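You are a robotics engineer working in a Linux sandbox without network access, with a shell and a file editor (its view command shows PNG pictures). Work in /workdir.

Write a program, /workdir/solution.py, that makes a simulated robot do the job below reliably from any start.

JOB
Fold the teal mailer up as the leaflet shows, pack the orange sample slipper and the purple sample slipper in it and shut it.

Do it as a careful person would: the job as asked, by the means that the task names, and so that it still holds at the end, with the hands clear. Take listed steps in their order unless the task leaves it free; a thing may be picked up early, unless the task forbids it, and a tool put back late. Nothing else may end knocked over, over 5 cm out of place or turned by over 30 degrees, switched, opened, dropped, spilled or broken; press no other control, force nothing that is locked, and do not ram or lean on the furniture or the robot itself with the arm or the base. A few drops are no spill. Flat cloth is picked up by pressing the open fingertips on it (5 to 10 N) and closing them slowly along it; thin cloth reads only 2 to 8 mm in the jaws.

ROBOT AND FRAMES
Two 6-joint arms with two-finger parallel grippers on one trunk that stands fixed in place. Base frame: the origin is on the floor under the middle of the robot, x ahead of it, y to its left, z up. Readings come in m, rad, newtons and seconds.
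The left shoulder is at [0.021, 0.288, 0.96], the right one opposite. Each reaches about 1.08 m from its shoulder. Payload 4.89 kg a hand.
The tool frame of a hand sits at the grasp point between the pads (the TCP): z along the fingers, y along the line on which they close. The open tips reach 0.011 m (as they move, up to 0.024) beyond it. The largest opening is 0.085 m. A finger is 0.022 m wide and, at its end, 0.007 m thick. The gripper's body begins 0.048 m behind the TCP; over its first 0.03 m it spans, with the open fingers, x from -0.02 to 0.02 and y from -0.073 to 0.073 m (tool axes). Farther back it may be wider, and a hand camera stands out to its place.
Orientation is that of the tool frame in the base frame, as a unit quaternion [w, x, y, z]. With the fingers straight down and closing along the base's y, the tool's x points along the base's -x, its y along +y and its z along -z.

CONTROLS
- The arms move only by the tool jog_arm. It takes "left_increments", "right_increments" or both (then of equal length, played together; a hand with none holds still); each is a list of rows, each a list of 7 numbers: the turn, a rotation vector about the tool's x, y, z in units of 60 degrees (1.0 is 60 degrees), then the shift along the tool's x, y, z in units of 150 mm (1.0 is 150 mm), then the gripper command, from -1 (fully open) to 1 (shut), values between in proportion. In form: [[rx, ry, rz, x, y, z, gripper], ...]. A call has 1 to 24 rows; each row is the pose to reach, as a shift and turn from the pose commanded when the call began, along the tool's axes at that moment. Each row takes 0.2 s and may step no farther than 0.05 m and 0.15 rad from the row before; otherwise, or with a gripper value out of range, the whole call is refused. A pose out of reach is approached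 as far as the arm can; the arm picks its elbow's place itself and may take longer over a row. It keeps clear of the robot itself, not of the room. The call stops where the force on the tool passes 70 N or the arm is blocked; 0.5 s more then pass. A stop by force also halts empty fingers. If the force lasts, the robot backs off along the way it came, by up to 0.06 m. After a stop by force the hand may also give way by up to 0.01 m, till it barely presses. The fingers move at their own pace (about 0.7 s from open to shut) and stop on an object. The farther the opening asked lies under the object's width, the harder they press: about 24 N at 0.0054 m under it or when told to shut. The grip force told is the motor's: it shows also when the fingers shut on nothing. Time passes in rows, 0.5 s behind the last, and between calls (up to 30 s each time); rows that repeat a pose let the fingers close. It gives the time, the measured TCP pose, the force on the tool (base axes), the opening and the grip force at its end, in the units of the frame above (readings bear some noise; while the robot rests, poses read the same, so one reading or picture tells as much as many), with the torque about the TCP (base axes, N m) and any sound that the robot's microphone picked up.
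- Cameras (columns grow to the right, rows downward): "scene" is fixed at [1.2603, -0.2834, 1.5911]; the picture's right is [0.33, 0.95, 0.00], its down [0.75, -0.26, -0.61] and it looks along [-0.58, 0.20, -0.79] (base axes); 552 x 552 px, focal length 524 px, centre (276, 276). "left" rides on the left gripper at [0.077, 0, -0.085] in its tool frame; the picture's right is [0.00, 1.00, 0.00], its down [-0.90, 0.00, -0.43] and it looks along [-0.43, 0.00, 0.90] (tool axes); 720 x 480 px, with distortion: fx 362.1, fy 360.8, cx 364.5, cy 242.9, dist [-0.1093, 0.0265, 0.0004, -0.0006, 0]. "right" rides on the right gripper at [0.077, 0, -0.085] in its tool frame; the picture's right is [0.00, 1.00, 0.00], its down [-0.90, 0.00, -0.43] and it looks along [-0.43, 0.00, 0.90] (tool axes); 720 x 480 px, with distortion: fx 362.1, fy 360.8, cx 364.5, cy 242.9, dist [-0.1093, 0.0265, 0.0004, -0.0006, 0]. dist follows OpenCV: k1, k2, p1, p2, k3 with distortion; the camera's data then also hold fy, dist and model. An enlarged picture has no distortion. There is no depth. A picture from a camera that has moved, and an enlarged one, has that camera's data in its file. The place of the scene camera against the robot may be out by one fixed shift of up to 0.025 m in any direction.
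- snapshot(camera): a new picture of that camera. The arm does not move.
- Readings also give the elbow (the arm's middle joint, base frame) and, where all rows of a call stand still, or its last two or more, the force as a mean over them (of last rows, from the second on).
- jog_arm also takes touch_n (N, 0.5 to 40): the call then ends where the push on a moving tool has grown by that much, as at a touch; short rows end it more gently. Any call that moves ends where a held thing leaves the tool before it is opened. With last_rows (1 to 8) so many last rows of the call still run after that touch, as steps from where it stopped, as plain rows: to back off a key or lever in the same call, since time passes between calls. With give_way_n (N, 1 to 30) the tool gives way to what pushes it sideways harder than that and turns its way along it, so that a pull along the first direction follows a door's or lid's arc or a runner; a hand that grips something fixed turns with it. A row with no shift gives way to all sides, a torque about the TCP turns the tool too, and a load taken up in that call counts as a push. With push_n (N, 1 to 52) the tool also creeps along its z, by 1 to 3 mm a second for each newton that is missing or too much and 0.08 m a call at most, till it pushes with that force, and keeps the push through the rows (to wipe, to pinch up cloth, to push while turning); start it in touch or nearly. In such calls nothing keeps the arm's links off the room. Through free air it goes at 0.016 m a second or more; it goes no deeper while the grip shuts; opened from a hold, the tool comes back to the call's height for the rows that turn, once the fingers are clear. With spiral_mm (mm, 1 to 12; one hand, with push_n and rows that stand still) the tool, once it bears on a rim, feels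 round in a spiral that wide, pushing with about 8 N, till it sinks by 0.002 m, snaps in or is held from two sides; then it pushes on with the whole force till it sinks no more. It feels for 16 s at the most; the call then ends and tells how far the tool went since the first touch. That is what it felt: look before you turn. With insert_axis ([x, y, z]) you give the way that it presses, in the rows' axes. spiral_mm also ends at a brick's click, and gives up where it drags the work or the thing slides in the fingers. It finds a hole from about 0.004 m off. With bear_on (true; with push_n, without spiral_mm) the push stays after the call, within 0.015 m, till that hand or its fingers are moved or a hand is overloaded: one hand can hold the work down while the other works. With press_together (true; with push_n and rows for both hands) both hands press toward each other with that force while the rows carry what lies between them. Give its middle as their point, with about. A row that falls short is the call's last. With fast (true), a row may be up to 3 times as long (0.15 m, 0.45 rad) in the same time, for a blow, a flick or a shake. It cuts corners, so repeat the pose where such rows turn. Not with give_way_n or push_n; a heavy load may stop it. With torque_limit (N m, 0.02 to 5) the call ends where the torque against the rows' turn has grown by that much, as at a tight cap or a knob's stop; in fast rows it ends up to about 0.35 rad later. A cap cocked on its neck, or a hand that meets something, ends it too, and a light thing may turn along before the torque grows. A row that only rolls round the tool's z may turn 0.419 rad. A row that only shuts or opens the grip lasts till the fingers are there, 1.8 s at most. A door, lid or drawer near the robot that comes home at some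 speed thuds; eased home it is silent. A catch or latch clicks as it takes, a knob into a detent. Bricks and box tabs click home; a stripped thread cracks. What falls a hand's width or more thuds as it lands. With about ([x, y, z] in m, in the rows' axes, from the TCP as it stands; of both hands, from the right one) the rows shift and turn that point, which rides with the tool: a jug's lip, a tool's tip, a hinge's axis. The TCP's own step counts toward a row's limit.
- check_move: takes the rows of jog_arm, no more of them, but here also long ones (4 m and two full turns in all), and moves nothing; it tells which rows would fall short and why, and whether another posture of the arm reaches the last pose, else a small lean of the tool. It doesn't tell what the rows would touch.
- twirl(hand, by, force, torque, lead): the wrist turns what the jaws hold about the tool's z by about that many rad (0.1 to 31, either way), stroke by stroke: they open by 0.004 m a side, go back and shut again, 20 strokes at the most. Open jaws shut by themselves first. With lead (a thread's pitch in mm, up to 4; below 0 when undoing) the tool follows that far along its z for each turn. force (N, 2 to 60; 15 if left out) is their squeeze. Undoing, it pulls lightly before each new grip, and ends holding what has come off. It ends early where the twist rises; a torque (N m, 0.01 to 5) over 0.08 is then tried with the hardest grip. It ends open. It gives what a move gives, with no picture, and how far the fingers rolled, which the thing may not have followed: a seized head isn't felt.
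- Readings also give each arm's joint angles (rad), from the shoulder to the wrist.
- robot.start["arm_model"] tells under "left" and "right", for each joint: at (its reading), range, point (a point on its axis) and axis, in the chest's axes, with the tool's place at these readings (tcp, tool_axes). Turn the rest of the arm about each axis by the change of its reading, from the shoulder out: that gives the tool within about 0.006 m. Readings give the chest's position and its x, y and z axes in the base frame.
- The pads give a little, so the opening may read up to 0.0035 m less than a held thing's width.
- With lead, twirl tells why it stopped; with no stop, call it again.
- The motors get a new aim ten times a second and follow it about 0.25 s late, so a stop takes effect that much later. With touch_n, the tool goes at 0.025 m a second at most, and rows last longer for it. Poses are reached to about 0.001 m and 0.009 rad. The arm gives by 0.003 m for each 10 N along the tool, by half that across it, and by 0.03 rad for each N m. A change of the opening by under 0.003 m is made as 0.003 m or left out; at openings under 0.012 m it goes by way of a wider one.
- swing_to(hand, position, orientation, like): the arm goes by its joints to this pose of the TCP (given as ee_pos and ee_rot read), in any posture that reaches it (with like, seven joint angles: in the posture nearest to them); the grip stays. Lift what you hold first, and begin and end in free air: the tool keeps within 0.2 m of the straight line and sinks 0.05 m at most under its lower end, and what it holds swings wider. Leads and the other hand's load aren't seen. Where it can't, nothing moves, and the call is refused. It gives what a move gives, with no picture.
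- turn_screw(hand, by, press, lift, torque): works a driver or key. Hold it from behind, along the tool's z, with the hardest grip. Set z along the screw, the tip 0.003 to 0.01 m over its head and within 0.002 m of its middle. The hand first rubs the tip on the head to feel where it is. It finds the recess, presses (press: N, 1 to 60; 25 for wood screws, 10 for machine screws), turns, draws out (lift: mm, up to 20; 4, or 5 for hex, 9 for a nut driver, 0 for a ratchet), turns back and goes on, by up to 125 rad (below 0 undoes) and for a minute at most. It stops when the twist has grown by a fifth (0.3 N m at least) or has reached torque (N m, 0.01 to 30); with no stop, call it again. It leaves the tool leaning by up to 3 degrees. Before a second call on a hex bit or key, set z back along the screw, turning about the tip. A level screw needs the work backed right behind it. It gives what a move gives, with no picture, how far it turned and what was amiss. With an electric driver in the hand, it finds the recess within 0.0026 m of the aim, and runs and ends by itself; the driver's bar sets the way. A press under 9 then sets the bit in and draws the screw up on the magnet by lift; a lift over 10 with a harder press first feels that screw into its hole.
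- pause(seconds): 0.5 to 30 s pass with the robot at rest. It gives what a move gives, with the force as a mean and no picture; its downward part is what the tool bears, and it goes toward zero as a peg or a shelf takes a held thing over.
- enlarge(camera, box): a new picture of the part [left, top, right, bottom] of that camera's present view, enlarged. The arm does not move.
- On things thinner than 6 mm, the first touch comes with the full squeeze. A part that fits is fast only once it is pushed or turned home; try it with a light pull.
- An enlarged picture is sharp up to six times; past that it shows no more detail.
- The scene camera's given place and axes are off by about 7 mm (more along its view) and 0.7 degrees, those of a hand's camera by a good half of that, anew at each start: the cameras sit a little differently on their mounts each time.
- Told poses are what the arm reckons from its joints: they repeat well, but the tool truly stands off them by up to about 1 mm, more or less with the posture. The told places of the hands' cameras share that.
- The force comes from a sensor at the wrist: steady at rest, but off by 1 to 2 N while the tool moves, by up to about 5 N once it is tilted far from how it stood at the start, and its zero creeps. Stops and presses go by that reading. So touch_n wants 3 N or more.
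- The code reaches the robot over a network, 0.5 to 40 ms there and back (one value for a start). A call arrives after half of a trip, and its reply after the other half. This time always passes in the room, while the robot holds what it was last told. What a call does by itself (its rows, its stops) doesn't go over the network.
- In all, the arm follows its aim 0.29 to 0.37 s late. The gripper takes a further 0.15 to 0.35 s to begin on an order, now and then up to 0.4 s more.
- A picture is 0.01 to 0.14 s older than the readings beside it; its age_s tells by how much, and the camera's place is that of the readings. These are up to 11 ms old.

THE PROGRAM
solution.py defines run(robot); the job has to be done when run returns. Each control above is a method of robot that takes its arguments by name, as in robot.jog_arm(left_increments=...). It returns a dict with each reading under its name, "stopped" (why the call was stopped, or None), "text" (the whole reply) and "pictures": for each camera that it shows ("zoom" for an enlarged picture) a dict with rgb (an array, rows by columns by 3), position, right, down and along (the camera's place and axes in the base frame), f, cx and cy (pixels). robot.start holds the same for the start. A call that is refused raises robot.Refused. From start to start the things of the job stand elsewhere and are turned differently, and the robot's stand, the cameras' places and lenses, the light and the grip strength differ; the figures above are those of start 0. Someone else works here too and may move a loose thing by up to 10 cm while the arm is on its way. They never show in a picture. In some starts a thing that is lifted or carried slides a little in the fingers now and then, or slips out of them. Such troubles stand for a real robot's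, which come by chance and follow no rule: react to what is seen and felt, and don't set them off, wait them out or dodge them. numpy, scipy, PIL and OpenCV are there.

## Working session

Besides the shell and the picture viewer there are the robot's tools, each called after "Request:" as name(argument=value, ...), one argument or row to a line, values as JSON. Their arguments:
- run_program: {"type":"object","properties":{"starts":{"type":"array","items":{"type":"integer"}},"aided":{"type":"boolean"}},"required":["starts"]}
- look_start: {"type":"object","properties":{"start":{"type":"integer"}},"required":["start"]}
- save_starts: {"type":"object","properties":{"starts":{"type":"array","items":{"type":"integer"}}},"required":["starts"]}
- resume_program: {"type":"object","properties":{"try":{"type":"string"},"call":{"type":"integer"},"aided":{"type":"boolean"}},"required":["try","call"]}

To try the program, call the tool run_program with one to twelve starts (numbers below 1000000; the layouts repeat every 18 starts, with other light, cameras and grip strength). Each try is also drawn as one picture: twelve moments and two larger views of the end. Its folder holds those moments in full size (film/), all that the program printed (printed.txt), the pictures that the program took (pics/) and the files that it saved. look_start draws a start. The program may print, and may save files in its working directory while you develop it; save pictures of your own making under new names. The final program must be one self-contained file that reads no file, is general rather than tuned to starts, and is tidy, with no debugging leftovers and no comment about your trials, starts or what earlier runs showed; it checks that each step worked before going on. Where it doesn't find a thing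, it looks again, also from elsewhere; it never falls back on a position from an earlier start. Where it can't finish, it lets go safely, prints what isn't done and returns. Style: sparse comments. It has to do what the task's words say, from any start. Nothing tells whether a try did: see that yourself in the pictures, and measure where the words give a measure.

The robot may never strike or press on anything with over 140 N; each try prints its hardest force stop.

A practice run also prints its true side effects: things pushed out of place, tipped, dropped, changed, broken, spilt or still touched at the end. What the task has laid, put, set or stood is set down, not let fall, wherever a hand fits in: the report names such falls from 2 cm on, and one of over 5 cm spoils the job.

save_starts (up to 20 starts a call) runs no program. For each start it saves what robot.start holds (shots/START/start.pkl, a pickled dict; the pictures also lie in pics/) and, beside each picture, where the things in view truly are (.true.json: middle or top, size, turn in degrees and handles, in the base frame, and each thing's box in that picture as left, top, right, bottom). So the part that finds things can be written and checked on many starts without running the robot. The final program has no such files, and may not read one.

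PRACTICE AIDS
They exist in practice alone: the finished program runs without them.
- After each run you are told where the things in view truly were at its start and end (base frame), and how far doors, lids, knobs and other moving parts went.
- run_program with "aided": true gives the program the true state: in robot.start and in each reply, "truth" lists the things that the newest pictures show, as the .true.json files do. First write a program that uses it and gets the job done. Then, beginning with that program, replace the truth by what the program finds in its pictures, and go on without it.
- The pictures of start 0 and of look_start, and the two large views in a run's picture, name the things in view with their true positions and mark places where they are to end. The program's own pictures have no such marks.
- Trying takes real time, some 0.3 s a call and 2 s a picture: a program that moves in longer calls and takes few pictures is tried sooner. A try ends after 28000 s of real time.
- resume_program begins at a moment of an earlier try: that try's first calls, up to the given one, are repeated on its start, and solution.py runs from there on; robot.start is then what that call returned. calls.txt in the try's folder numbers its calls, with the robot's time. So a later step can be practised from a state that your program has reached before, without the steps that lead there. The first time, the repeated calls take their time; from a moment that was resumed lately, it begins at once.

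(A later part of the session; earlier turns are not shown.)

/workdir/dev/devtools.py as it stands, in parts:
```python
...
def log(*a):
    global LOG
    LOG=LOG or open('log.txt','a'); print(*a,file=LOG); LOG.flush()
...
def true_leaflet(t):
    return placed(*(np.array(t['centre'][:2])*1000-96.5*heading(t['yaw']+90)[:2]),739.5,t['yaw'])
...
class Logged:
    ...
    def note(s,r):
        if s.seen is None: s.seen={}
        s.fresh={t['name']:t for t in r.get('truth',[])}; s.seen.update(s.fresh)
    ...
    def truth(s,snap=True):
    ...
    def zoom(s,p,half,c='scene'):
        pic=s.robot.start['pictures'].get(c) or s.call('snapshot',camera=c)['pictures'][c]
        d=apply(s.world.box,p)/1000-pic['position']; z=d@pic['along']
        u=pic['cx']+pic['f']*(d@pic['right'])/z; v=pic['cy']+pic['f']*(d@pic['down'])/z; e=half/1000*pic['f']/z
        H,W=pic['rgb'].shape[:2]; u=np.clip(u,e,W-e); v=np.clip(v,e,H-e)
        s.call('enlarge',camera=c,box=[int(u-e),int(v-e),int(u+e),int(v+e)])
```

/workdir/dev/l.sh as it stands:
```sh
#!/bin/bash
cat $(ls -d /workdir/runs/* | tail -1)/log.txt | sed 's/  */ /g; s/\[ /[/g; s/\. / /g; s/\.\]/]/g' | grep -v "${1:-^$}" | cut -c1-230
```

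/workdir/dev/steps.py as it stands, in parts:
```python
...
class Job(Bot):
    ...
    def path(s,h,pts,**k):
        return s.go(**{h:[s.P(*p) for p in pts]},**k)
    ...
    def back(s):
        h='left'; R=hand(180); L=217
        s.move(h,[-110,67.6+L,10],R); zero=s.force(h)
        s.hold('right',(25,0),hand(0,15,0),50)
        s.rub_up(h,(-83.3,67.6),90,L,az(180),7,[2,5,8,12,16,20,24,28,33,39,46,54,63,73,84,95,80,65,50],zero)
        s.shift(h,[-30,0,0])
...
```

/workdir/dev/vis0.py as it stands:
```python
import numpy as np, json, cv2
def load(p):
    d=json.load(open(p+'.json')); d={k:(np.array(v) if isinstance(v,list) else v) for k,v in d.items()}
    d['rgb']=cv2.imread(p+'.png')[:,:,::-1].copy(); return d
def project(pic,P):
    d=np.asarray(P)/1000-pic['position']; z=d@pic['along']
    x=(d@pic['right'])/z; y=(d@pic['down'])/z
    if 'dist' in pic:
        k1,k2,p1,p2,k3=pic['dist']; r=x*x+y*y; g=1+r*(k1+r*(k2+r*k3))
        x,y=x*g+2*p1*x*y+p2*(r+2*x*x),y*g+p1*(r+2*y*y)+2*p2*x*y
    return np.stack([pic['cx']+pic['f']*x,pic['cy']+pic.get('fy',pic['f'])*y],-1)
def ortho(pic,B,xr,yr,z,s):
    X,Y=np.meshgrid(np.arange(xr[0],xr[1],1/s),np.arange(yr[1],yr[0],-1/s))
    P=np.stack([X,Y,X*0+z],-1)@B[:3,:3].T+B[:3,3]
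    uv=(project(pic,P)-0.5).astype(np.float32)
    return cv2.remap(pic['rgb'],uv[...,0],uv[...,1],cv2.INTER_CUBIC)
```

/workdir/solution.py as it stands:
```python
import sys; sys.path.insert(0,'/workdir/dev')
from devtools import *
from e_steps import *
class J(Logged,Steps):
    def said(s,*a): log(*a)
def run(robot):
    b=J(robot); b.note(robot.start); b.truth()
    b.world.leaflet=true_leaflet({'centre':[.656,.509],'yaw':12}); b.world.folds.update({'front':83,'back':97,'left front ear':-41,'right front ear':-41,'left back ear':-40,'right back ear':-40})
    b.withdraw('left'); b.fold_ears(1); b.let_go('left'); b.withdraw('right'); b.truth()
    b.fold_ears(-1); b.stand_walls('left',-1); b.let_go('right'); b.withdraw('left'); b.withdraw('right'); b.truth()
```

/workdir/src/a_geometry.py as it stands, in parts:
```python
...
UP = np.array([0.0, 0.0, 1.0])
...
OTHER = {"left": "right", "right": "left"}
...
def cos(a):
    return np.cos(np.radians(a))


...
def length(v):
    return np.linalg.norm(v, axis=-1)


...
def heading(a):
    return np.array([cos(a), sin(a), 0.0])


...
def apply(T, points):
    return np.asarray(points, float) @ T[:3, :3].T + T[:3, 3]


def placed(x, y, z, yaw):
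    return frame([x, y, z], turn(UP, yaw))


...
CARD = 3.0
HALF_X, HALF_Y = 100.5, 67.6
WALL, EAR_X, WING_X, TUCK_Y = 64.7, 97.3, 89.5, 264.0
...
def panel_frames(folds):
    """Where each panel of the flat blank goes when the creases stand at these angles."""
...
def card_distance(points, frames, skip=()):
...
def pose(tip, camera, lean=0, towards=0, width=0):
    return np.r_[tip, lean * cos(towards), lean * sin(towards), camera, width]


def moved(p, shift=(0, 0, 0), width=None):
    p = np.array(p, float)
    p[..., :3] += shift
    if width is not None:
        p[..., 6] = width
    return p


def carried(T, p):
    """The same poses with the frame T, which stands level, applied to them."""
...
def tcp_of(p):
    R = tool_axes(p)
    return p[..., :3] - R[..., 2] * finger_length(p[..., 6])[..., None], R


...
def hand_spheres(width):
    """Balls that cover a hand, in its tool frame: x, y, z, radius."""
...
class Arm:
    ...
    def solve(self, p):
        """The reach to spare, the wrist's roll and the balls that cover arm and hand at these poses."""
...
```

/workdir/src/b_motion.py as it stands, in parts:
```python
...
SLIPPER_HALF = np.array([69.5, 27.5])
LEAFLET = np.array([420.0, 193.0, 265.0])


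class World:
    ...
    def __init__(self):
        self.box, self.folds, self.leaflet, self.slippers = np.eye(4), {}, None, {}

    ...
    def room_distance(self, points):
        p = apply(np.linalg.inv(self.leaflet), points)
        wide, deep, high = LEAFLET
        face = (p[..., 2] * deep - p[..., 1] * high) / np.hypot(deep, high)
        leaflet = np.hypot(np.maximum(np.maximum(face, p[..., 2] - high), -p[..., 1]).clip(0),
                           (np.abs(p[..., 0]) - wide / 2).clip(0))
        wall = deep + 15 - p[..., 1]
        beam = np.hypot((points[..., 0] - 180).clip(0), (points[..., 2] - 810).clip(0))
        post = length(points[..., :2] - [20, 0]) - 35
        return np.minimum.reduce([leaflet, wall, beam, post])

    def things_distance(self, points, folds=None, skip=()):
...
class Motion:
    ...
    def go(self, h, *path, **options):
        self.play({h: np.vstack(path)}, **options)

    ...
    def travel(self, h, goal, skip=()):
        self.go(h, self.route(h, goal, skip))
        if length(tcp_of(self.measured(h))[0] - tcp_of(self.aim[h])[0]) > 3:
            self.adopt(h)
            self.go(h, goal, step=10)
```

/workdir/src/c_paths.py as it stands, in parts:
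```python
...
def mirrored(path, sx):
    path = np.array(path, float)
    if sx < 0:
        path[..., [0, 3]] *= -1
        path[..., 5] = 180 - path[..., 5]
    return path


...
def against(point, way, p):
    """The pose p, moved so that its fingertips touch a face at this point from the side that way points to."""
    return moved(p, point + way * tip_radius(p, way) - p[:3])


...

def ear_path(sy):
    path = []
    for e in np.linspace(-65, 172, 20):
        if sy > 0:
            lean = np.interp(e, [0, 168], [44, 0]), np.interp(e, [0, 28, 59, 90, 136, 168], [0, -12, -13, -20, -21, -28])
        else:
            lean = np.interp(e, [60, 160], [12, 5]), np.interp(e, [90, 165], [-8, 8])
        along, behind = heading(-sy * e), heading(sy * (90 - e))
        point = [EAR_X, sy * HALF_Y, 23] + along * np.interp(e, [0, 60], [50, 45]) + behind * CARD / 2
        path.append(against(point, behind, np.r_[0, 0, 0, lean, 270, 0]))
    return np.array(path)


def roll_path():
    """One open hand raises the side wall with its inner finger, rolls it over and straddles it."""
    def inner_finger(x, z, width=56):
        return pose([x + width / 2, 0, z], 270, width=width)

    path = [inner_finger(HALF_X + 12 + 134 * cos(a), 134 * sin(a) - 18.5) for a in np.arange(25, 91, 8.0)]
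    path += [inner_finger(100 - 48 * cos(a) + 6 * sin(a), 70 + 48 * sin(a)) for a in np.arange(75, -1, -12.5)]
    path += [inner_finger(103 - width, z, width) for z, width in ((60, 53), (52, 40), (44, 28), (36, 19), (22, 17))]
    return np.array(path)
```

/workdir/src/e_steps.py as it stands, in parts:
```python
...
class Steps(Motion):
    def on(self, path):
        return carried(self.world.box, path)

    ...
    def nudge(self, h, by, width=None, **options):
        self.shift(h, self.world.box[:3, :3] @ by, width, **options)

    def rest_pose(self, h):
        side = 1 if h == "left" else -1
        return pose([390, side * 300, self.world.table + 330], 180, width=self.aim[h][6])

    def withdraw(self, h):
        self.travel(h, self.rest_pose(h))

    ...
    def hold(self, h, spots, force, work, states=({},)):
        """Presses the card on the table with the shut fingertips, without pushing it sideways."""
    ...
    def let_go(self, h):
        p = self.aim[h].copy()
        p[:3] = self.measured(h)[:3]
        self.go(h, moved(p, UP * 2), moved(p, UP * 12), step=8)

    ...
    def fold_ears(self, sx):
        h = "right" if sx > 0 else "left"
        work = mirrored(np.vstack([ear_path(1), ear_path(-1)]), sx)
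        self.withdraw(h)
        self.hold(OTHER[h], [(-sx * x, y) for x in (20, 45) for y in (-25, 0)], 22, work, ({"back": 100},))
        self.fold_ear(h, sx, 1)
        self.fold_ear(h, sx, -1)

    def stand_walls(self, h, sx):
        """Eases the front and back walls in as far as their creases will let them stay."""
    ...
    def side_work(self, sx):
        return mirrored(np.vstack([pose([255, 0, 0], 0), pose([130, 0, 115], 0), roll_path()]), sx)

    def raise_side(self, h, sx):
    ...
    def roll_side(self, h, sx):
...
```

Request:
resume_program(
  try="027_start4",
  call=116,
  aided=true,
)

```text
start 4: the program crashed; ended at 242 s after 1 calls; force stops 0; side effects: none; picture: runs/029_start4/film.png
truly, at the start (base frame, m): teal mailer middle [0.698, 0.018, 0.741], turned -5.0 degrees; orange sample slipper middle [0.366, -0.021, 0.761], turned -50.0 degrees; teal mailer inside top [0.698, 0.022, 0.743], turned -5.0 degrees; purple sample slipper middle [0.955, 0.184, 0.761], turned -9.0 degrees; teal mailer left lid wing middle [0.6, 0.226, 0.741], turned to 0.0 degrees (shut 90.0, open 0.0); teal mailer lid middle [0.713, 0.215, 0.741], turned to -0.0 degrees (shut 90.0, open 0.0); teal mailer left back ear middle [0.578, 0.126, 0.741], turned to 0.0 degrees (shut 90.0, open 0.0); teal mailer tuck flap middle [0.721, 0.31, 0.741], turned to -0.0 degrees (shut 90.0, open 0.0); teal mailer back wall middle [0.706, 0.117, 0.741], turned to -0.0 degrees (shut 90.0, open 0.0); mailer leaflet middle [0.656, 0.509, 0.873], turned 12.0 degrees; teal mailer left front ear middle [0.562, -0.071, 0.741], turned to -0.0 degrees (shut 90.0, open 0.0); teal mailer right lid wing middle [0.827, 0.208, 0.741], turned to 0.0 degrees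 (shut 90.0, open 0.0); teal mailer left outer wall middle [0.565, 0.028, 0.741], turned to 0.0 degrees (shut 90.0, open 0.0); teal mailer left wall top middle [0.529, 0.031, 0.741], turned to 0.0 degrees (shut 90.0, open 0.0); teal mailer front wall middle [0.69, -0.082, 0.741], turned to 0.0 degrees (shut 90.0, open 0.0); teal mailer left inner wall middle [0.494, 0.034, 0.741], turned to 0.0 degrees (shut 90.0, open 0.0)
truly, at the end (base frame, m): teal mailer middle [0.571, 0.07, 0.742], turned -65.0 degrees; orange sample slipper middle [0.366, -0.021, 0.761], turned -50.0 degrees; teal mailer inside top [0.575, 0.072, 0.743], turned -65.0 degrees; purple sample slipper middle [0.955, 0.184, 0.761], turned -9.0 degrees; teal mailer right lid wing middle [0.667, -0.011, 0.873], turned to 0.0 degrees (shut 90.0, open 0.0); teal mailer lid middle [0.618, 0.092, 0.872], turned to -0.9 degrees (shut 90.0, open 0.0); teal mailer back wall middle [0.629, 0.097, 0.774], turned to 97.3 degrees (shut 90.0, open 0.0); teal mailer right front ear middle [0.541, -0.078, 0.77], turned to -41.2 degrees (shut 90.0, open 0.0); teal mailer right wall top middle [0.644, -0.083, 0.742], turned to -0.1 degrees (shut 90.0, open 0.0); teal mailer right inner wall middle [0.659, -0.115, 0.742], turned to 0.3 degrees (shut 90.0, open 0.0); teal mailer left lid wing middle [0.57, 0.195, 0.873], turned to 0.0 degrees (shut 90.0, open 0.0); teal mailer right outer wall middle [0.629, -0.051, 0.742], turned to 0.0 degrees (shut 90.0, open 0.0); teal mailer right back ear middle [0.698, -0.004, 0.775], turned to -40.0 degrees (shut 90.0, open 0.0); teal mailer left back ear middle [0.595, 0.215, 0.775], turned to -40.0 degrees (shut 90.0, open 0.0); teal mailer tuck flap middle [0.608, 0.087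, 0.966], turned to 1.3 degrees (shut 90.0, open 0.0); teal mailer front wall middle [0.507, 0.039, 0.773], turned to 82.9 degrees (shut 90.0, open 0.0)
truly, parts that move: teal mailer left lid wing turns from 90 (shut) to 0 (open) degrees: 0 at the start, 0 to 0 on the way, 0 at the end; teal mailer lid turns from 90 (shut) to 0 (open) degrees: -0 at the start, -0.9 to -0 on the way, -0.9 at the end; teal mailer left back ear turns from 90 (shut) to 0 (open) degrees: 0 at the start, -40 to 0 on the way, -40 at the end; teal mailer tuck flap turns from 90 (shut) to 0 (open) degrees: -0 at the start, -0 to 1.3 on the way, 1.3 at the end; teal mailer back wall turns from 90 (shut) to 0 (open) degrees: -0 at the start, -0 to 97.3 on the way, 97.3 at the end; teal mailer left front ear turns from 90 (shut) to 0 (open) degrees: -0 at the start, -0 to -0 on the way, -0 at the end; teal mailer right lid wing turns from 90 (shut) to 0 (open) degrees: 0 at the start, 0 to 0 on the way, 0 at the end; teal mailer left outer wall turns from 90 (shut) to 0 (open) degrees: 0 at the start, 0 to 0 on the way, 0 at the end
Traceback (most recent call last):
  File "solution.py", line 9, in run
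    b.withdraw('left'); b.fold_ears(1); b.let_go('left'); b.withdraw('right'); b.truth()
    ~~~~~~~~~~^^^^^^^^
  File "/workdir/src/e_steps.py", line 22, in withdraw
    self.travel(h, self.rest_pose(h))
    ~~~~~~~~~~~^^^^^^^^^^^^^^^^^^^^^^
  File "/workdir/src/b_motion.py", line 176, in travel
    self.go(h, self.route(h, goal, skip))
               ~~~~~~~~~~^^^^^^^^^^^^^^^
  File "/workdir/src/b_motion.py", line 131, in route
    raise Trouble(f"the {h} hand has no room at its goal")
a_geometry.Trouble: the left hand has no room at its goal
```

```bash
cd /workdir; dev/l.sh; tail -5 $(ls -d runs/* | tail -1)/printed.txt
```

```text
#1 truth<_run_code snapshot scene F=83 B=97 lbe=-40 rfe=-41 rbe=-40 | BOX [571 70 742] -65.0 tilt 0
truth [571.2 69.9] -64.6
    self.go(h, self.route(h, goal, skip))
               ~~~~~~~~~~^^^^^^^^^^^^^^^
  File "/workdir/src/b_motion.py", line 131, in route
    raise Trouble(f"the {h} hand has no room at its goal")
a_geometry.Trouble: the left hand has no room at its goal
```

```bash
cd /workdir; cat > dev/t4.py <<'EOF'
import pickle,json,glob,sys; sys.path.insert(0,'/workdir/dev')
from devtools import *
from vis0 import ortho
def truths(i):
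    T={}
    for f in glob.glob(f'/workdir/shots/{i}/pics/*.true.json'):
        d=json.load(open(f)); d=d if isinstance(d,list) else d.get('things',d)
        for t in d: T[t['name']]=t
    return T
def start(i): return pickle.load(open(f'/workdir/shots/{i}/start.pkl','rb'))
if __name__=='__main__':
    ims=[]
    for i in (6,7,9,12,17,3):
        s=start(i); L=true_leaflet(truths(i)['mailer leaflet']); p={k:(np.array(v) if isinstance(v,(list,tuple)) else v) for k,v in s['pictures']['scene'].items()}
        im=np.ascontiguousarray(ortho(p,L,(-600,500),(-700,400),0,0.45)[:,:,::-1])
        for v in range(-600,500,100):
            cv2.line(im,(int((v+600)*.45),0),(int((v+600)*.45),999),(0,255,255) if v else (0,0,255),1); cv2.line(im,(0,int((400-v)*.45)),(999,int((400-v)*.45)),(0,255,255) if v else (0,0,255),1)
        ims.append(im[:495,:495])
    cv2.imwrite('/workdir/pics/t.png',np.vstack([np.hstack(ims[:3]),np.hstack(ims[3:])]))
EOF
python dev/t4.py
```

```text
(no output)
```

View /workdir/pics/t.png

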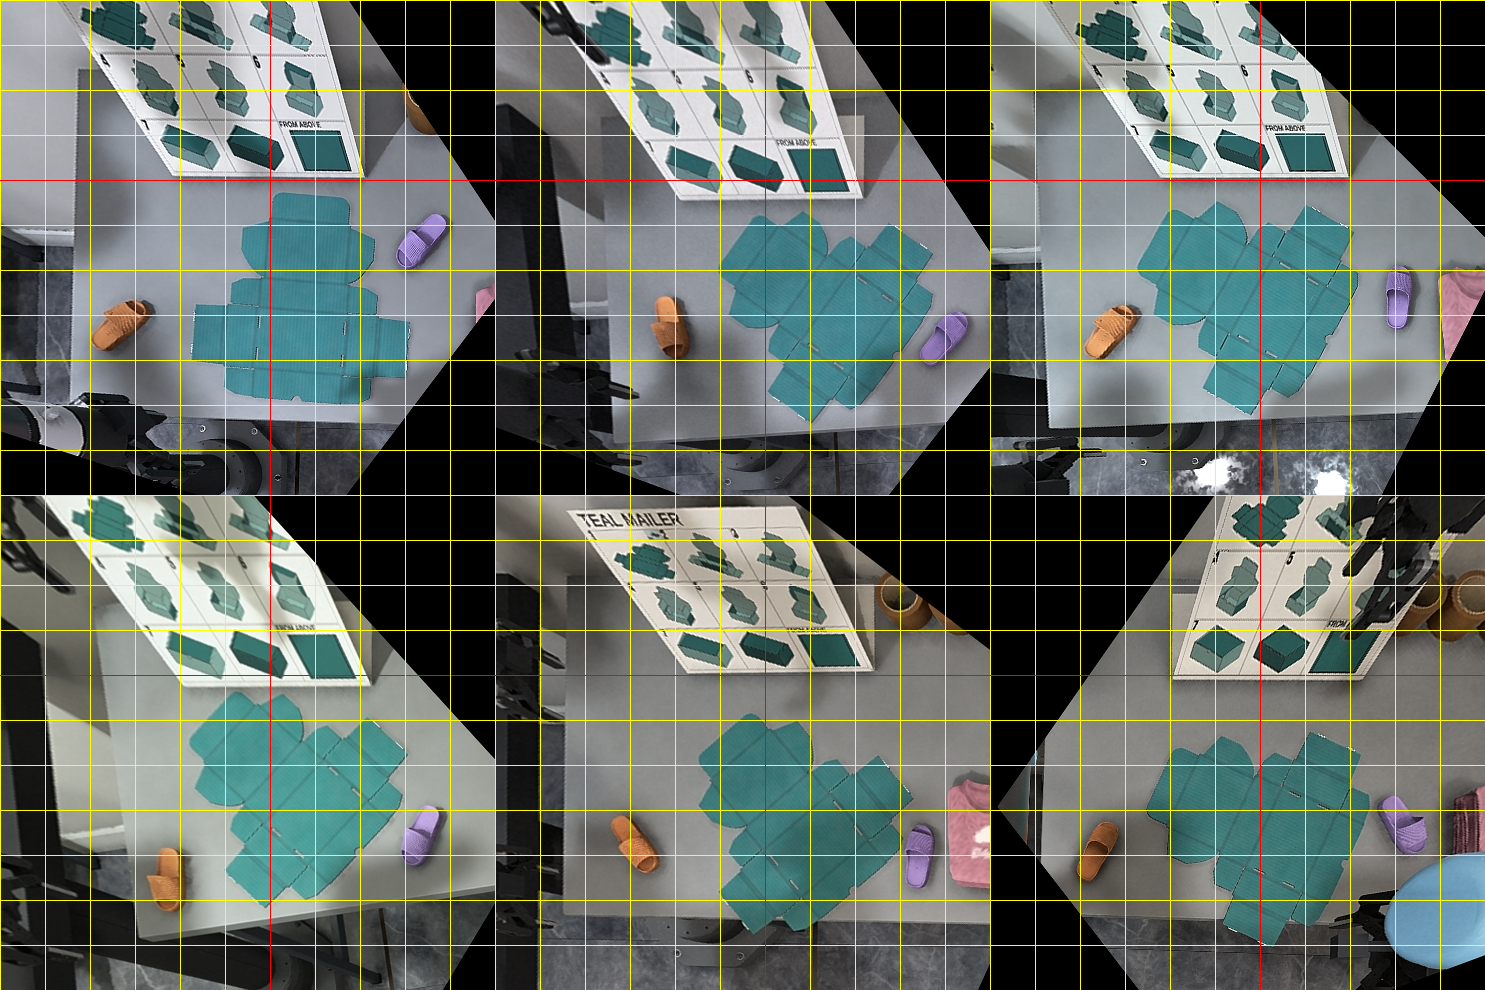

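```bash
cd /workdir
python - <<'EOF'
p='/workdir/src/b_motion.py'; s=open(p).read()
s=s.replace("wall = deep + 15 - p[..., 1]","wall = TABLE_WIDTH + 20 - apply(np.linalg.inv(self.corner), points)[..., 1]")
s=s.replace("LEAFLET = np.array([420.0, 193.0, 265.0])","LEAFLET = np.array([420.0, 193.0, 265.0])\nTABLE_WIDTH = 770.0")
s=s.replace("self.box, self.folds, self.leaflet, self.slippers = np.eye(4), {}, None, {}","self.box, self.folds, self.leaflet, self.corner, self.slippers = np.eye(4), {}, None, None, {}")
open(p,'w').write(s)
p='/workdir/solution.py'; s=open(p).read()
s=s.replace("    b.withdraw('left'); b.fold_ears(1)","    b.world.corner=placed(290,-140,740,3)\n    b.withdraw('left'); b.fold_ears(1)")
open(p,'w').write(s)
EOF
```

```text
(no output)
```

Request:
resume_program(
  try="027_start4",
  call=116,
  aided=true,
)

```text
start 4: the program crashed; ended at 261 s after 7 calls; force stops 0; side effects: gift box is still touched; picture: runs/030_start4/film.png
truly, at the start (base frame, m): teal mailer middle [0.698, 0.018, 0.741], turned -5.0 degrees; orange sample slipper middle [0.366, -0.021, 0.761], turned -50.0 degrees; teal mailer inside top [0.698, 0.022, 0.743], turned -5.0 degrees; purple sample slipper middle [0.955, 0.184, 0.761], turned -9.0 degrees; teal mailer left lid wing middle [0.6, 0.226, 0.741], turned to 0.0 degrees (shut 90.0, open 0.0); teal mailer lid middle [0.713, 0.215, 0.741], turned to -0.0 degrees (shut 90.0, open 0.0); teal mailer left back ear middle [0.578, 0.126, 0.741], turned to 0.0 degrees (shut 90.0, open 0.0); teal mailer tuck flap middle [0.721, 0.31, 0.741], turned to -0.0 degrees (shut 90.0, open 0.0); teal mailer back wall middle [0.706, 0.117, 0.741], turned to -0.0 degrees (shut 90.0, open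 0.0); mailer leaflet middle [0.656, 0.509, 0.873], turned 12.0 degrees; teal mailer left front ear middle [0.562, -0.071, 0.741], turned to -0.0 degrees (shut 90.0, open 0.0); teal mailer right lid wing middle [0.827, 0.208, 0.741], turned to 0.0 degrees (shut 90.0, open 0.0); teal mailer left outer wall middle [0.565, 0.028, 0.741], turned to 0.0 degrees (shut 90.0, open 0.0); teal mailer left wall top middle [0.529, 0.031, 0.741], turned to 0.0 degrees (shut 90.0, open 0.0); teal mailer front wall middle [0.69, -0.082, 0.741], turned to 0.0 degrees (shut 90.0, open 0.0); teal mailer left inner wall middle [0.494, 0.034, 0.741], turned to 0.0 degrees (shut 90.0, open 0.0)
truly, at the end (base frame, m): teal mailer middle [0.572, 0.07, 0.741], turned -65.0 degrees; orange sample slipper middle [0.366, -0.021, 0.761], turned -50.0 degrees; teal mailer inside top [0.575, 0.072, 0.743], turned -65.0 degrees; purple sample slipper middle [0.955, 0.184, 0.761], turned -9.0 degrees; teal mailer front wall middle [0.507, 0.039, 0.773], turned to 82.9 degrees (shut 90.0, open 0.0); teal mailer left outer wall middle [0.514, 0.19, 0.742], turned to 0.0 degrees (shut 90.0, open 0.0); teal mailer left front ear middle [0.438, 0.139, 0.77], turned to -41.2 degrees (shut 90.0, open 0.0); teal mailer back wall middle [0.629, 0.097, 0.774], turned to 97.2 degrees (shut 90.0, open 0.0); teal mailer left wall top middle [0.499, 0.223, 0.742], turned to -0.1 degrees (shut 90.0, open 0.0); teal mailer left back ear middle [0.595, 0.215, 0.775], turned to -40.0 degrees (shut 90.0, open 0.0); teal mailer left lid wing middle [0.57, 0.195, 0.873], turned to 0.0 degrees (shut 90.0, open 0.0); teal mailer lid middle [0.619, 0.092, 0.872], turned to -0.9 degrees (shut 90.0, open 0.0); teal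 mailer left inner wall middle [0.484, 0.255, 0.742], turned to 0.2 degrees (shut 90.0, open 0.0); teal mailer right front ear middle [0.541, -0.078, 0.77], turned to -41.2 degrees (shut 90.0, open 0.0); teal mailer right outer wall middle [0.629, -0.051, 0.742], turned to 0.0 degrees (shut 90.0, open 0.0); teal mailer right back ear middle [0.698, -0.004, 0.775], turned to -40.0 degrees (shut 90.0, open 0.0)
truly, parts that move: teal mailer left lid wing turns from 90 (shut) to 0 (open) degrees: 0 at the start, 0 to 0 on the way, 0 at the end; teal mailer lid turns from 90 (shut) to 0 (open) degrees: -0 at the start, -0.9 to -0 on the way, -0.9 at the end; teal mailer left back ear turns from 90 (shut) to 0 (open) degrees: 0 at the start, -40 to 0 on the way, -40 at the end; teal mailer tuck flap turns from 90 (shut) to 0 (open) degrees: -0 at the start, -0 to 1.3 on the way, 1.3 at the end; teal mailer back wall turns from 90 (shut) to 0 (open) degrees: -0 at the start, -0 to 97.3 on the way, 97.2 at the end; teal mailer left front ear turns from 90 (shut) to 0 (open) degrees: -0 at the start, -41.2 to -0 on the way, -41.2 at the end; teal mailer right lid wing turns from 90 (shut) to 0 (open) degrees: 0 at the start, 0 to 0 on the way, 0 at the end; teal mailer left outer wall turns from 90 (shut) to 0 (open) degrees: 0 at the start, 0 to 0 on the way, 0 at the end
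Traceback (most recent call last):
  File "solution.py", line 10, in run
    b.withdraw('left'); b.fold_ears(1); b.let_go('left'); b.withdraw('right'); b.truth()
                        ~~~~~~~~~~~^^^
  File "/workdir/src/e_steps.py", line 77, in fold_ears
    self.fold_ear(h, sx, 1)
    ~~~~~~~~~~~~~^^^^^^^^^^
  File "/workdir/src/e_steps.py", line 67, in fold_ear
    self.travel(h, path[0])
    ~~~~~~~~~~~^^^^^^^^^^^^
  File "/workdir/src/b_motion.py", line 177, in travel
    self.go(h, self.route(h, goal, skip))
               ~~~~~~~~~~^^^^^^^^^^^^^^^
  File "/workdir/src/b_motion.py", line 132, in route
    raise Trouble(f"the {h} hand has no room at its goal")
a_geometry.Trouble: the right hand has no room at its goal
```

```bash
cd /workdir; dev/l.sh
```

```text
#1 truth<_run_code snapshot scene F=83 B=97 lbe=-40 rfe=-41 rbe=-40 | BOX [571 70 742] -65.0 tilt 0
truth [571.2 69.9] -64.6
#2 travel<withdraw L[-213.1 -11.1 288.5] f[0.1 0.9 -0.7] w0 F=83 B=97 lbe=-40 rfe=-41 rbe=-40 
#3 travel<withdraw L[-285.3 -64.2 332.4] f[0.3 -0.6 -0.7] w0 F=83 B=97 lfe=-41 rfe=-41 rbe=-40 
#4 travel<withdraw R[257 -322.7 329.6] f[0.1 -0.2 -0.9] w0 F=83 B=97 lfe=-41 lbe=-40 rfe=-41 
hold [-45 -25 5.2 -30 0 270 0 ] 5.2089054584993875
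#5 travel<hold L[-45.8 -25.7 14 ] f[1.9 -0 0.1] w0 F=83 B=97 lfe=-41 lbe=-40 rfe=-41 rbe=-40 
#6 nudge<hold L[-45.6 -25.8 4.1] f[0.3 -2.1 9.5] w0 F=83 B=97 lfe=-41 lbe=-40 rfe=-41 rbe=-40 
#7 nudge<hold L[-45.8 -25.5 3.5] f[2.2 -1.4 21.7] w0 F=83 B=97 lfe=-41 lbe=-40 rfe=-41 rbe=-40 
```

```bash
cd /workdir; cat > dev/dry.py <<'EOF'
from t4 import *
class FakeRobot:
    def __init__(s,i): s.start=start(i)
def explain(s,h,p,skip=()):
    spare,roll,b=s.arms[h].solve(p); c,r=b[...,:3],b[...,3]; th=s.arms[OTHER[h]].solve(s.aim[OTHER[h]])[2][0]
    room=s.world.room_distance(c)-r; things=s.world.things_distance(c,None,skip)-r
    arms=(cdist(c.reshape(-1,3),th[:,:3])-th[:,3]).min(1).reshape(r.shape)-r
    return f'spare {spare.min():.0f} roll {np.abs(roll).max():.0f} room {room.min():.0f}@{room.min(0).argmin()} things {things.min():.0f}@{things.min(0).argmin()} arms {arms.min():.0f}'
EOF
cat > dev/t5.py <<'EOF'
from dry import *
from e_steps import *
b=Steps(FakeRobot(4)); W=b.world
W.leaflet=true_leaflet({'centre':[.656,.509],'yaw':12}); W.folds.update({'front':83,'back':97,'left front ear':-41,'right front ear':-41,'left back ear':-40,'right back ear':-40}); W.corner=placed(290,-140,740,3)
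for B in (placed(571,70,740,-65),placed(480,50,740,-90)):
  W.box=B
  for h,sx in (('right',1),('left',-1)):
    b.aim[OTHER[h]]=b.on(mirrored(pose([-45,-25,5],270,30,180),sx))
    for p in b.on(mirrored(ear_path(1),sx))[[0,3,5,8,12,19]]: print(h,explain(b,h,p))
EOF
python dev/t5.py
```

```text
right spare 136 roll 20 room 88@43 things -7@30 arms 193
right spare 147 roll 23 room 88@43 things -6@6 arms 205
right spare 165 roll 24 room 88@43 things 7@4 arms 205
right spare 258 roll 17 room 88@43 things 11@1 arms 177
right spare 279 roll 7 room 88@43 things 4@41 arms 112
right spare 297 roll 3 room 88@43 things -4@41 arms 33
left spare 158 roll 18 room -33@56 things -7@14 arms 193
left spare 131 roll 14 room -11@56 things -6@22 arms 205
left spare 107 roll 13 room 13@56 things 7@20 arms 205
left spare 61 roll 24 room 65@56 things 11@17 arms 177
left spare 84 roll 35 room 88@43 things 4@41 arms 112
left spare 204 roll 45 room 88@43 things -4@41 arms 33
right spare 229 roll 6 room 88@43 things -7@30 arms 193
right spare 206 roll 2 room 88@43 things -6@6 arms 205
right spare 184 roll 1 room 88@43 things 7@4 arms 205
right spare 119 roll 11 room 88@43 things 11@1 arms 177
right spare 115 roll 22 room 88@43 things 4@41 arms 112
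right spare 211 roll 33 room 88@43 things -4@41 arms 33
left spare 206 roll 9 room 6@57 things -7@14 arms 193
left spare 188 roll 13 room -10@57 things -6@22 arms 205
left spare 168 roll 15 room -18@57 things 7@20 arms 205
left spare 85 roll 5 room 46@57 things 11@17 arms 177
left spare 59 roll 8 room 88@43 things 4@41 arms 112
left spare 138 roll 23 room 88@43 things -4@41 arms 33
```

```bash
cd /workdir; python - <<'EOF'
p='/workdir/src/c_paths.py'; s=open(p).read()
s=s.replace("""            lean = np.interp(e, [0, 168], [44, 0]), np.interp(e, [0, 28, 59, 90, 136, 168], [0, -12, -13, -20, -21, -28])
""","""            lean = (np.interp(e, [-65, -30, 0, 168], [12, 34, 44, 0]),
                    np.interp(e, [-65, -30, 0, 28, 59, 90, 136, 168], [22, 14, 0, -12, -13, -20, -21, -28]))
""")
open(p,'w').write(s)
EOF
cat >> src/e_steps.py <<'EOF'

    def carry(self, h, camera, stops):
        """Takes the mailer by its front wall and slides it through these places."""
        grip = pose([0, -HALF_Y, 36], camera)
        self.travel(h, self.on(moved(grip, [0, -45 * cos(self.world.folds["front"]), 0], 45)))
        self.go(h, self.on(grip), rest=4)
        self.go(h, [carried(B, grip) for B in stops], step=15, degrees=4, rest=1)
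        self.world.box = stops[-1]
        self.go(h, self.on(moved(grip, width=40)), rest=3)
        self.nudge(h, UP * 60)
EOF
cat > solution.py <<'EOF'
import sys; sys.path.insert(0,'/workdir/dev')
from devtools import *
from e_steps import *
class J(Logged,Steps):
    def said(s,*a): log(*a)
def run(robot):
    b=J(robot); b.note(robot.start); b.truth()
    b.world.leaflet=true_leaflet({'centre':[.656,.509],'yaw':12}); b.world.folds.update({'front':83,'back':97,'left front ear':-41,'right front ear':-41,'left back ear':-40,'right back ear':-40})
    b.world.corner=placed(290,-140,740,3)
    b.withdraw('left'); b.carry('right',0,[placed(*(np.array([571,70,739.5,-65])*(1-f)+np.array([545,15,739.5,-82])*f)) for f in (.25,.5,.75,1)]); b.withdraw('right'); b.truth()
    b.fold_ears(1); b.let_go('left'); b.withdraw('right'); b.truth()
    b.fold_ears(-1); b.stand_walls('left',-1); b.let_go('right'); b.withdraw('left'); b.withdraw('right'); b.truth()
EOF
```

```text
(no output)
```

Request:
resume_program(
  try="027_start4",
  call=116,
  aided=true,
)

```text
start 4: the program crashed; ended at 312 s after 30 calls; force stops 0; side effects: gift box is still touched; picture: runs/031_start4/film.png
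truly, at the start (base frame, m): teal mailer middle [0.698, 0.018, 0.741], turned -5.0 degrees; orange sample slipper middle [0.366, -0.021, 0.761], turned -50.0 degrees; teal mailer inside top [0.698, 0.022, 0.743], turned -5.0 degrees; purple sample slipper middle [0.955, 0.184, 0.761], turned -9.0 degrees; teal mailer left lid wing middle [0.6, 0.226, 0.741], turned to 0.0 degrees (shut 90.0, open 0.0); teal mailer lid middle [0.713, 0.215, 0.741], turned to -0.0 degrees (shut 90.0, open 0.0); teal mailer left back ear middle [0.578, 0.126, 0.741], turned to 0.0 degrees (shut 90.0, open 0.0); teal mailer tuck flap middle [0.721, 0.31, 0.741], turned to -0.0 degrees (shut 90.0, open 0.0); teal mailer back wall middle [0.706, 0.117, 0.741], turned to -0.0 degrees (shut 90.0, open 0.0); mailer leaflet middle [0.656, 0.509, 0.873], turned 12.0 degrees; teal mailer left front ear middle [0.562, -0.071, 0.741], turned to -0.0 degrees (shut 90.0, open 0.0); teal mailer right lid wing middle [0.827, 0.208, 0.741], turned to 0.0 degrees (shut 90.0, open 0.0); teal mailer left outer wall middle [0.565, 0.028, 0.741], turned to 0.0 degrees (shut 90.0, open 0.0); teal mailer left wall top middle [0.529, 0.031, 0.741], turned to 0.0 degrees (shut 90.0, open 0.0); teal mailer front wall middle [0.69, -0.082, 0.741], turned to 0.0 degrees (shut 90.0, open 0.0); teal mailer left inner wall middle [0.494, 0.034, 0.741], turned to 0.0 degrees (shut 90.0, open 0.0)
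truly, at the end (base frame, m): teal mailer middle [0.545, 0.015, 0.741], turned -82.0 degrees; orange sample slipper middle [0.366, -0.021, 0.761], turned -50.0 degrees; purple sample slipper middle [0.955, 0.184, 0.761], turned -9.0 degrees; teal mailer right front ear middle [0.519, -0.087, 0.775], turned to 89.0 degrees (shut 90.0, open 0.0); teal mailer front wall middle [0.476, 0.006, 0.774], turned to 85.1 degrees (shut 90.0, open 0.0); teal mailer right back ear middle [0.599, -0.075, 0.776], turned to 91.0 degrees (shut 90.0, open 0.0); teal mailer right outer wall middle [0.563, -0.117, 0.742], turned to 0.0 degrees (shut 90.0, open 0.0); teal mailer back wall middle [0.616, 0.025, 0.774], turned to 82.7 degrees (shut 90.0, open 0.0); teal mailer right wall top middle [0.568, -0.153, 0.741], turned to -0.1 degrees (shut 90.0, open 0.0); teal mailer right inner wall middle [0.573, -0.188, 0.742], turned to 0.3 degrees (shut 90.0, open 0.0); teal mailer lid middle [0.629, 0.027, 0.871], turned to -0.5 degrees (shut 90.0, open 0.0); teal mailer right lid wing middle [0.645, -0.086, 0.873], turned to 0.0 degrees (shut 90.0, open 0.0); teal mailer left front ear middle [0.44, 0.122, 0.771], turned to -41.1 degrees (shut 90.0, open 0.0); teal mailer left outer wall middle [0.527, 0.147, 0.742], turned to 0.1 degrees (shut 90.0, open 0.0); teal mailer left back ear middle [0.619, 0.147, 0.77], turned to -40.0 degrees (shut 90.0, open 0.0); teal mailer left wall top middle [0.522, 0.183, 0.742], turned to -0.1 degrees (shut 90.0, open 0.0)
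truly, parts that move: teal mailer left lid wing turns from 90 (shut) to 0 (open) degrees: 0 at the start, 0 to 0 on the way, 0 at the end; teal mailer lid turns from 90 (shut) to 0 (open) degrees: -0 at the start, -1.1 to -0 on the way, -0.5 at the end; teal mailer left back ear turns from 90 (shut) to 0 (open) degrees: 0 at the start, -40 to 0 on the way, -40 at the end; teal mailer tuck flap turns from 90 (shut) to 0 (open) degrees: -0 at the start, -0 to 1.3 on the way, 1.3 at the end; teal mailer back wall turns from 90 (shut) to 0 (open) degrees: -0 at the start, -0 to 97.3 on the way, 82.7 at the end; teal mailer left front ear turns from 90 (shut) to 0 (open) degrees: -0 at the start, -41.2 to -0 on the way, -41.1 at the end; teal mailer right lid wing turns from 90 (shut) to 0 (open) degrees: 0 at the start, 0 to 0 on the way, 0 at the end; teal mailer left outer wall turns from 90 (shut) to 0 (open) degrees: 0 at the start, 0 to 0.1 on the way, 0.1 at the end
Traceback (most recent call last):
  File "solution.py", line 12, in run
    b.fold_ears(-1); b.stand_walls('left',-1); b.let_go('right'); b.withdraw('left'); b.withdraw('right'); b.truth()
    ~~~~~~~~~~~^^^^
  File "/workdir/src/e_steps.py", line 77, in fold_ears
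    self.fold_ear(h, sx, 1)
    ~~~~~~~~~~~~~^^^^^^^^^^
  File "/workdir/src/e_steps.py", line 67, in fold_ear
    self.travel(h, path[0])
    ~~~~~~~~~~~^^^^^^^^^^^^
  File "/workdir/src/b_motion.py", line 177, in travel
    self.go(h, self.route(h, goal, skip))
               ~~~~~~~~~~^^^^^^^^^^^^^^^
  File "/workdir/src/b_motion.py", line 132, in route
    raise Trouble(f"the {h} hand has no room at its goal")
a_geometry.Trouble: the left hand has no room at its goal
```

```bash
cd /workdir; dev/l.sh '<hold\|withdraw'
```

```text
#1 truth<_run_code snapshot scene F=83 B=97 lbe=-40 rfe=-41 rbe=-40 | BOX [571 70 742] -65.0 tilt 0
truth [571.2 69.9] -64.6
#4 travel<carry R[-0.1 -72.9 36.8] f[0.6 0.1 0.1] w45 F=83 B=97 lfe=-41 rfe=-41 rbe=-40 
#5 carry<_run_code R[-0.3 -66.8 36.9] f[0.2 -0.1 -0.5] w3 F=90 B=96 lfe=-41 rfe=-41 rbe=-40 
#6 carry<_run_code R[18.6 -111.7 36.6] f[0 0.8 -0.8] w3 F=90 B=93 lfe=-41 rfe=-41 rbe=-40 | BOX [38.8 -46.4 2.5] -17.4 tilt 0 
#7 carry<_run_code R[0.3 -67.5 36.8] f[0.3 0.6 -0.5] w40 F=90 B=93 lfe=-41 rfe=-41 rbe=-40 | BOX [1.1 0.9 1.5] 0.0 tilt 0 
#8 nudge<carry R[0.2 -67.5 96.7] f[0.1 0.1 -0.8] w40 F=90 B=93 lfe=-41 lbe=-40 rfe=-41 rbe=-40 | BOX [1.1 0.9 1.5] 0.0 tilt 0 
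#10 truth<_run_code snapshot scene lfe=-41 lbe=-40 rfe=-41 | BOX [1.1 0.9 1.5] 0.0 tilt 0
truth [546 14.2] -82.0
hold [-45 -25 5.2 -30 0 270 0 ] 5.429820939303426
#16 travel<fold_ear (l f[2 2 20]) R[109.3 116.9 23.3] f[0.4 -0.3 -0.2] w0 F=90 B=93 lfe=-41 lbe=-40 rbe=-40 
#17 fold_ear<fold_ears (l f[2 1 19]) R[54.3 49.4 23.6] f[1.1 -0.4 -0.7] w0 F=90 B=83 lfe=-41 lbe=-40 rfe=-41 rbe=168 
#18 fold_ear<fold_ears (l f[3 1 20]) R[54.4 49.4 23.6] f[0.9 -0.4 -0.8] w0 F=90 B=83 lfe=-41 lbe=-40 rfe=-41 rbe=168 
#19 fold_ear<fold_ears (l f[2 1 20]) R[108.8 23.3 68 ] f[-0.2 -0.2 -0.5] w0 F=90 B=83 lfe=-41 lbe=-40 rfe=-41 rbe=91 
#20 travel<fold_ear (l f[2 1 20]) R[109 -117.3 23.2] f[0.2 -0.1 -0.3] w0 F=90 B=83 lfe=-41 lbe=-40 rfe=-41 rbe=91 
#21 fold_ear<fold_ears (l f[2 1 20]) R[54.5 -48.2 23.6] f[0.5 0.8 -0.4] w0 F=85 B=83 lfe=-41 lbe=-40 rfe=168 rbe=91 
#22 fold_ear<fold_ears (l f[2 2 19]) R[108.2 -23.5 67.8] f[0.3 -0.5 -0.8] w0 F=85 B=83 lfe=-41 lbe=-40 rfe=89 rbe=91 
#23 let_go<_run_code L[-47 -26 16.5] f[0.2 1.2 -0.4] w0 F=85 B=83 lfe=-41 lbe=-40 rfe=89 rbe=91 | BOX [-0.9 -0.9 1.5] 0.0 tilt 0 
#25 truth<_run_code snapshot scene F=85 B=83 lfe=-41 lbe=-40 rfe=89 rbe=91 | BOX [-0.9 -0.9 1.5] 0.0 tilt 0
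truth [545 15] -82.1
hold [45 -25 5.8 15 0 0 0 ] -1.8443859405834502
```

```bash
cd /workdir; cat > dev/t5.py <<'EOF'
from dry import *
from e_steps import *
b=Steps(FakeRobot(4)); W=b.world
W.leaflet=true_leaflet({'centre':[.656,.509],'yaw':12}); W.folds.update({'front':85,'back':83,'left front ear':-41,'right front ear':89,'left back ear':-40,'right back ear':91}); W.corner=placed(290,-140,740,3)
W.box=placed(545,15,740,-82)
b.aim['right']=b.on(pose([45,-25,5.8],0,15,0))
for B in (83,90,97):
    W.folds['back']=B
    print(B,[explain(b,'left',p) for p in b.on(mirrored(ear_path(1),-1))[[0]]])
print(ear_path(1)[:3])
b.aim['left']=b.rest_pose('left'); W.folds['back']=100
for p in (pose([45,-25,5.8],0,15,0),pose([20,-25,5.8],0,15,0),pose([20,-25,5.8],270,15,0),pose([20,-10,5.8],270,15,315),pose([20,-25,3],270),pose([20,-15,3],270,10,270)): print(explain(b,'right',b.on(p),('base',)))
EOF
python dev/t5.py
```

```text
83 ['spare 210 roll 12 room 88@43 things -25@39 arms 165']
90 ['spare 210 roll 12 room 88@43 things -5@39 arms 165']
97 ['spare 210 roll 12 room 88@43 things 15@39 arms 165']
[[109.1 117.3  23.   12.   22.  270.    0. ]
 [118.3 114.5  23.   19.8  19.1 270.    0. ]
 [127.3 109.6  23.   27.7  16.3 270.    0. ]]
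spare 239 roll 77 room 88@43 things -0@2 arms 327
spare 250 roll 75 room 88@43 things -0@2 arms 304
spare 250 roll 15 room 88@43 things 4@17 arms 304
spare 232 roll 19 room 88@43 things 4@26 arms 275
spare 287 roll 21 room 88@43 things 3@4 arms 233
spare 257 roll 22 room 88@43 things 1@10 arms 223
```

```bash
cd /workdir; cat > dev/t3.py <<'EOF'
from t2 import *
from c_paths import *
E=np.linspace(-68,170,15); La=np.array([(lx,ly,c) for lx in range(0,47,5) for ly in range(-35,31,5) for c in (270,290,310,330,350)],float)
H=hand_spheres(0); H=H[H[:,3]>6]
def C(e):
    along,behind=heading(-e),heading(90-e)
    P=np.array([against([EAR_X,HALF_Y,23]+along*np.interp(e,[0,60],[50,45])+behind*1.5,behind,np.r_[0,0,0,l,0]) for l in La])
    tcp,R=tcp_of(P); c=tcp[:,None]+H[:,:3]@R.transpose(0,2,1); out=[]
    for W in (82,97 if e<100 else 90):
        out.append((card_distance(c,panel_frames({'front':90,'back':W,'right front ear':-30,'right back ear':-44}),('right back ear',) if e>-60 else ())-H[:,3]).min(1))
    return np.min(out,0)
Cs=np.array([C(e) for e in E])
cost=np.maximum(11-Cs,0)**2+0.15*length(La[:,:2])+0.1*np.maximum(La[:,0]-25,0)
D=cdist(La*[1,1,.5],La*[1,1,.5])**2*0.03
V=cost[0]; back=[]
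for c in cost[1:]:
    M=V[:,None]+D; back.append(M.argmin(0)); V=M.min(0)+c
k=[V.argmin()]
for b in back[::-1]: k.append(b[k[-1]])
k=k[::-1]
print([(int(e),*La[j].astype(int).tolist(),int(Cs[i,j])) for i,(e,j) in enumerate(zip(E,k))])
EOF
cd dev; python t3.py
```

```text
[(-68, 20, 25, 330, 12), (-51, 20, 25, 330, 12), (-34, 25, 15, 350, 11), (-17, 25, 10, 350, 13), (0, 30, 0, 330, 11), (17, 30, -10, 330, 10), (34, 30, -20, 330, 12), (51, 25, -20, 330, 12), (68, 20, -20, 330, 19), (85, 15, -15, 330, 13), (102, 10, -15, 310, 24), (119, 5, -15, 310, 22), (136, 5, -15, 310, 16), (153, 5, -20, 310, 15), (170, 5, -25, 310, 12)]
```

```bash
cd /workdir; python - <<'EOF'
p='/workdir/src/c_paths.py'; s=open(p).read()
a=s.index('def ear_path'); b=s.index('def roll_path')
s=s[:a]+'''def ear_path(sy):
    """Swings an ear in and on flat against its wall. Behind the lid the hand leans round the wing."""
    stance = np.array([(-68, 20, 25, 335), (-51, 20, 25, 335), (-17, 26, 10, 340), (0, 31, 0, 335),
                       (34, 30, -19, 330), (68, 20, -20, 330), (119, 6, -15, 310), (172, 5, -25, 310)]
                      if sy > 0 else [(-68, 8, -14, 270), (0, 12, -8, 270), (90, 10, -8, 270), (172, 5, 8, 270)])
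    path = []
    for e in np.linspace(-68, 172, 20):
        along, behind = heading(-sy * e), heading(sy * (90 - e))
        point = [EAR_X, sy * HALF_Y, 23] + along * np.interp(e, [0, 60], [50, 45]) + behind * CARD / 2
        hand = [np.interp(e, stance[:, 0], column) for column in stance.T[1:]]
        path.append(against(point, behind, np.r_[0, 0, 0, hand, 0]))
    return np.array(path)


'''+s[b:]
open(p,'w').write(s)
p='/workdir/src/e_steps.py'; s=open(p).read()
s=s.replace("for x in (20, 45) for y in (-25, 0)]","for x in (10, 35) for y in (-22, -10, 2)]")
open(p,'w').write(s)
EOF
cat > solution.py <<'EOF'
import sys; sys.path.insert(0,'/workdir/dev')
from devtools import *
from e_steps import *
class J(Logged,Steps):
    def said(s,*a): log(*a)
def run(robot):
    b=J(robot); b.note(robot.start); b.truth()
    b.world.leaflet=true_leaflet({'centre':[.656,.509],'yaw':12}); b.world.folds.update({'front':85,'back':83,'left front ear':-41,'right front ear':89,'left back ear':-40,'right back ear':91})
    b.world.corner=placed(290,-140,740,3)
    b.fold_ears(-1); b.stand_walls('left',-1); b.let_go('right'); b.withdraw('left'); b.withdraw('right'); b.truth()
    for sx,h in ((1,'right'),(-1,'left')):
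        b.hold(OTHER[h],[(-sx * x, y) for x in (10, 35) for y in (-22, -10, 2)],30,b.side_work(sx))
        b.raise_side(h,sx); b.roll_side(h,sx); b.let_go(OTHER[h]); b.withdraw(h); b.withdraw(OTHER[h]); b.truth()
EOF
```

```text
(no output)
```

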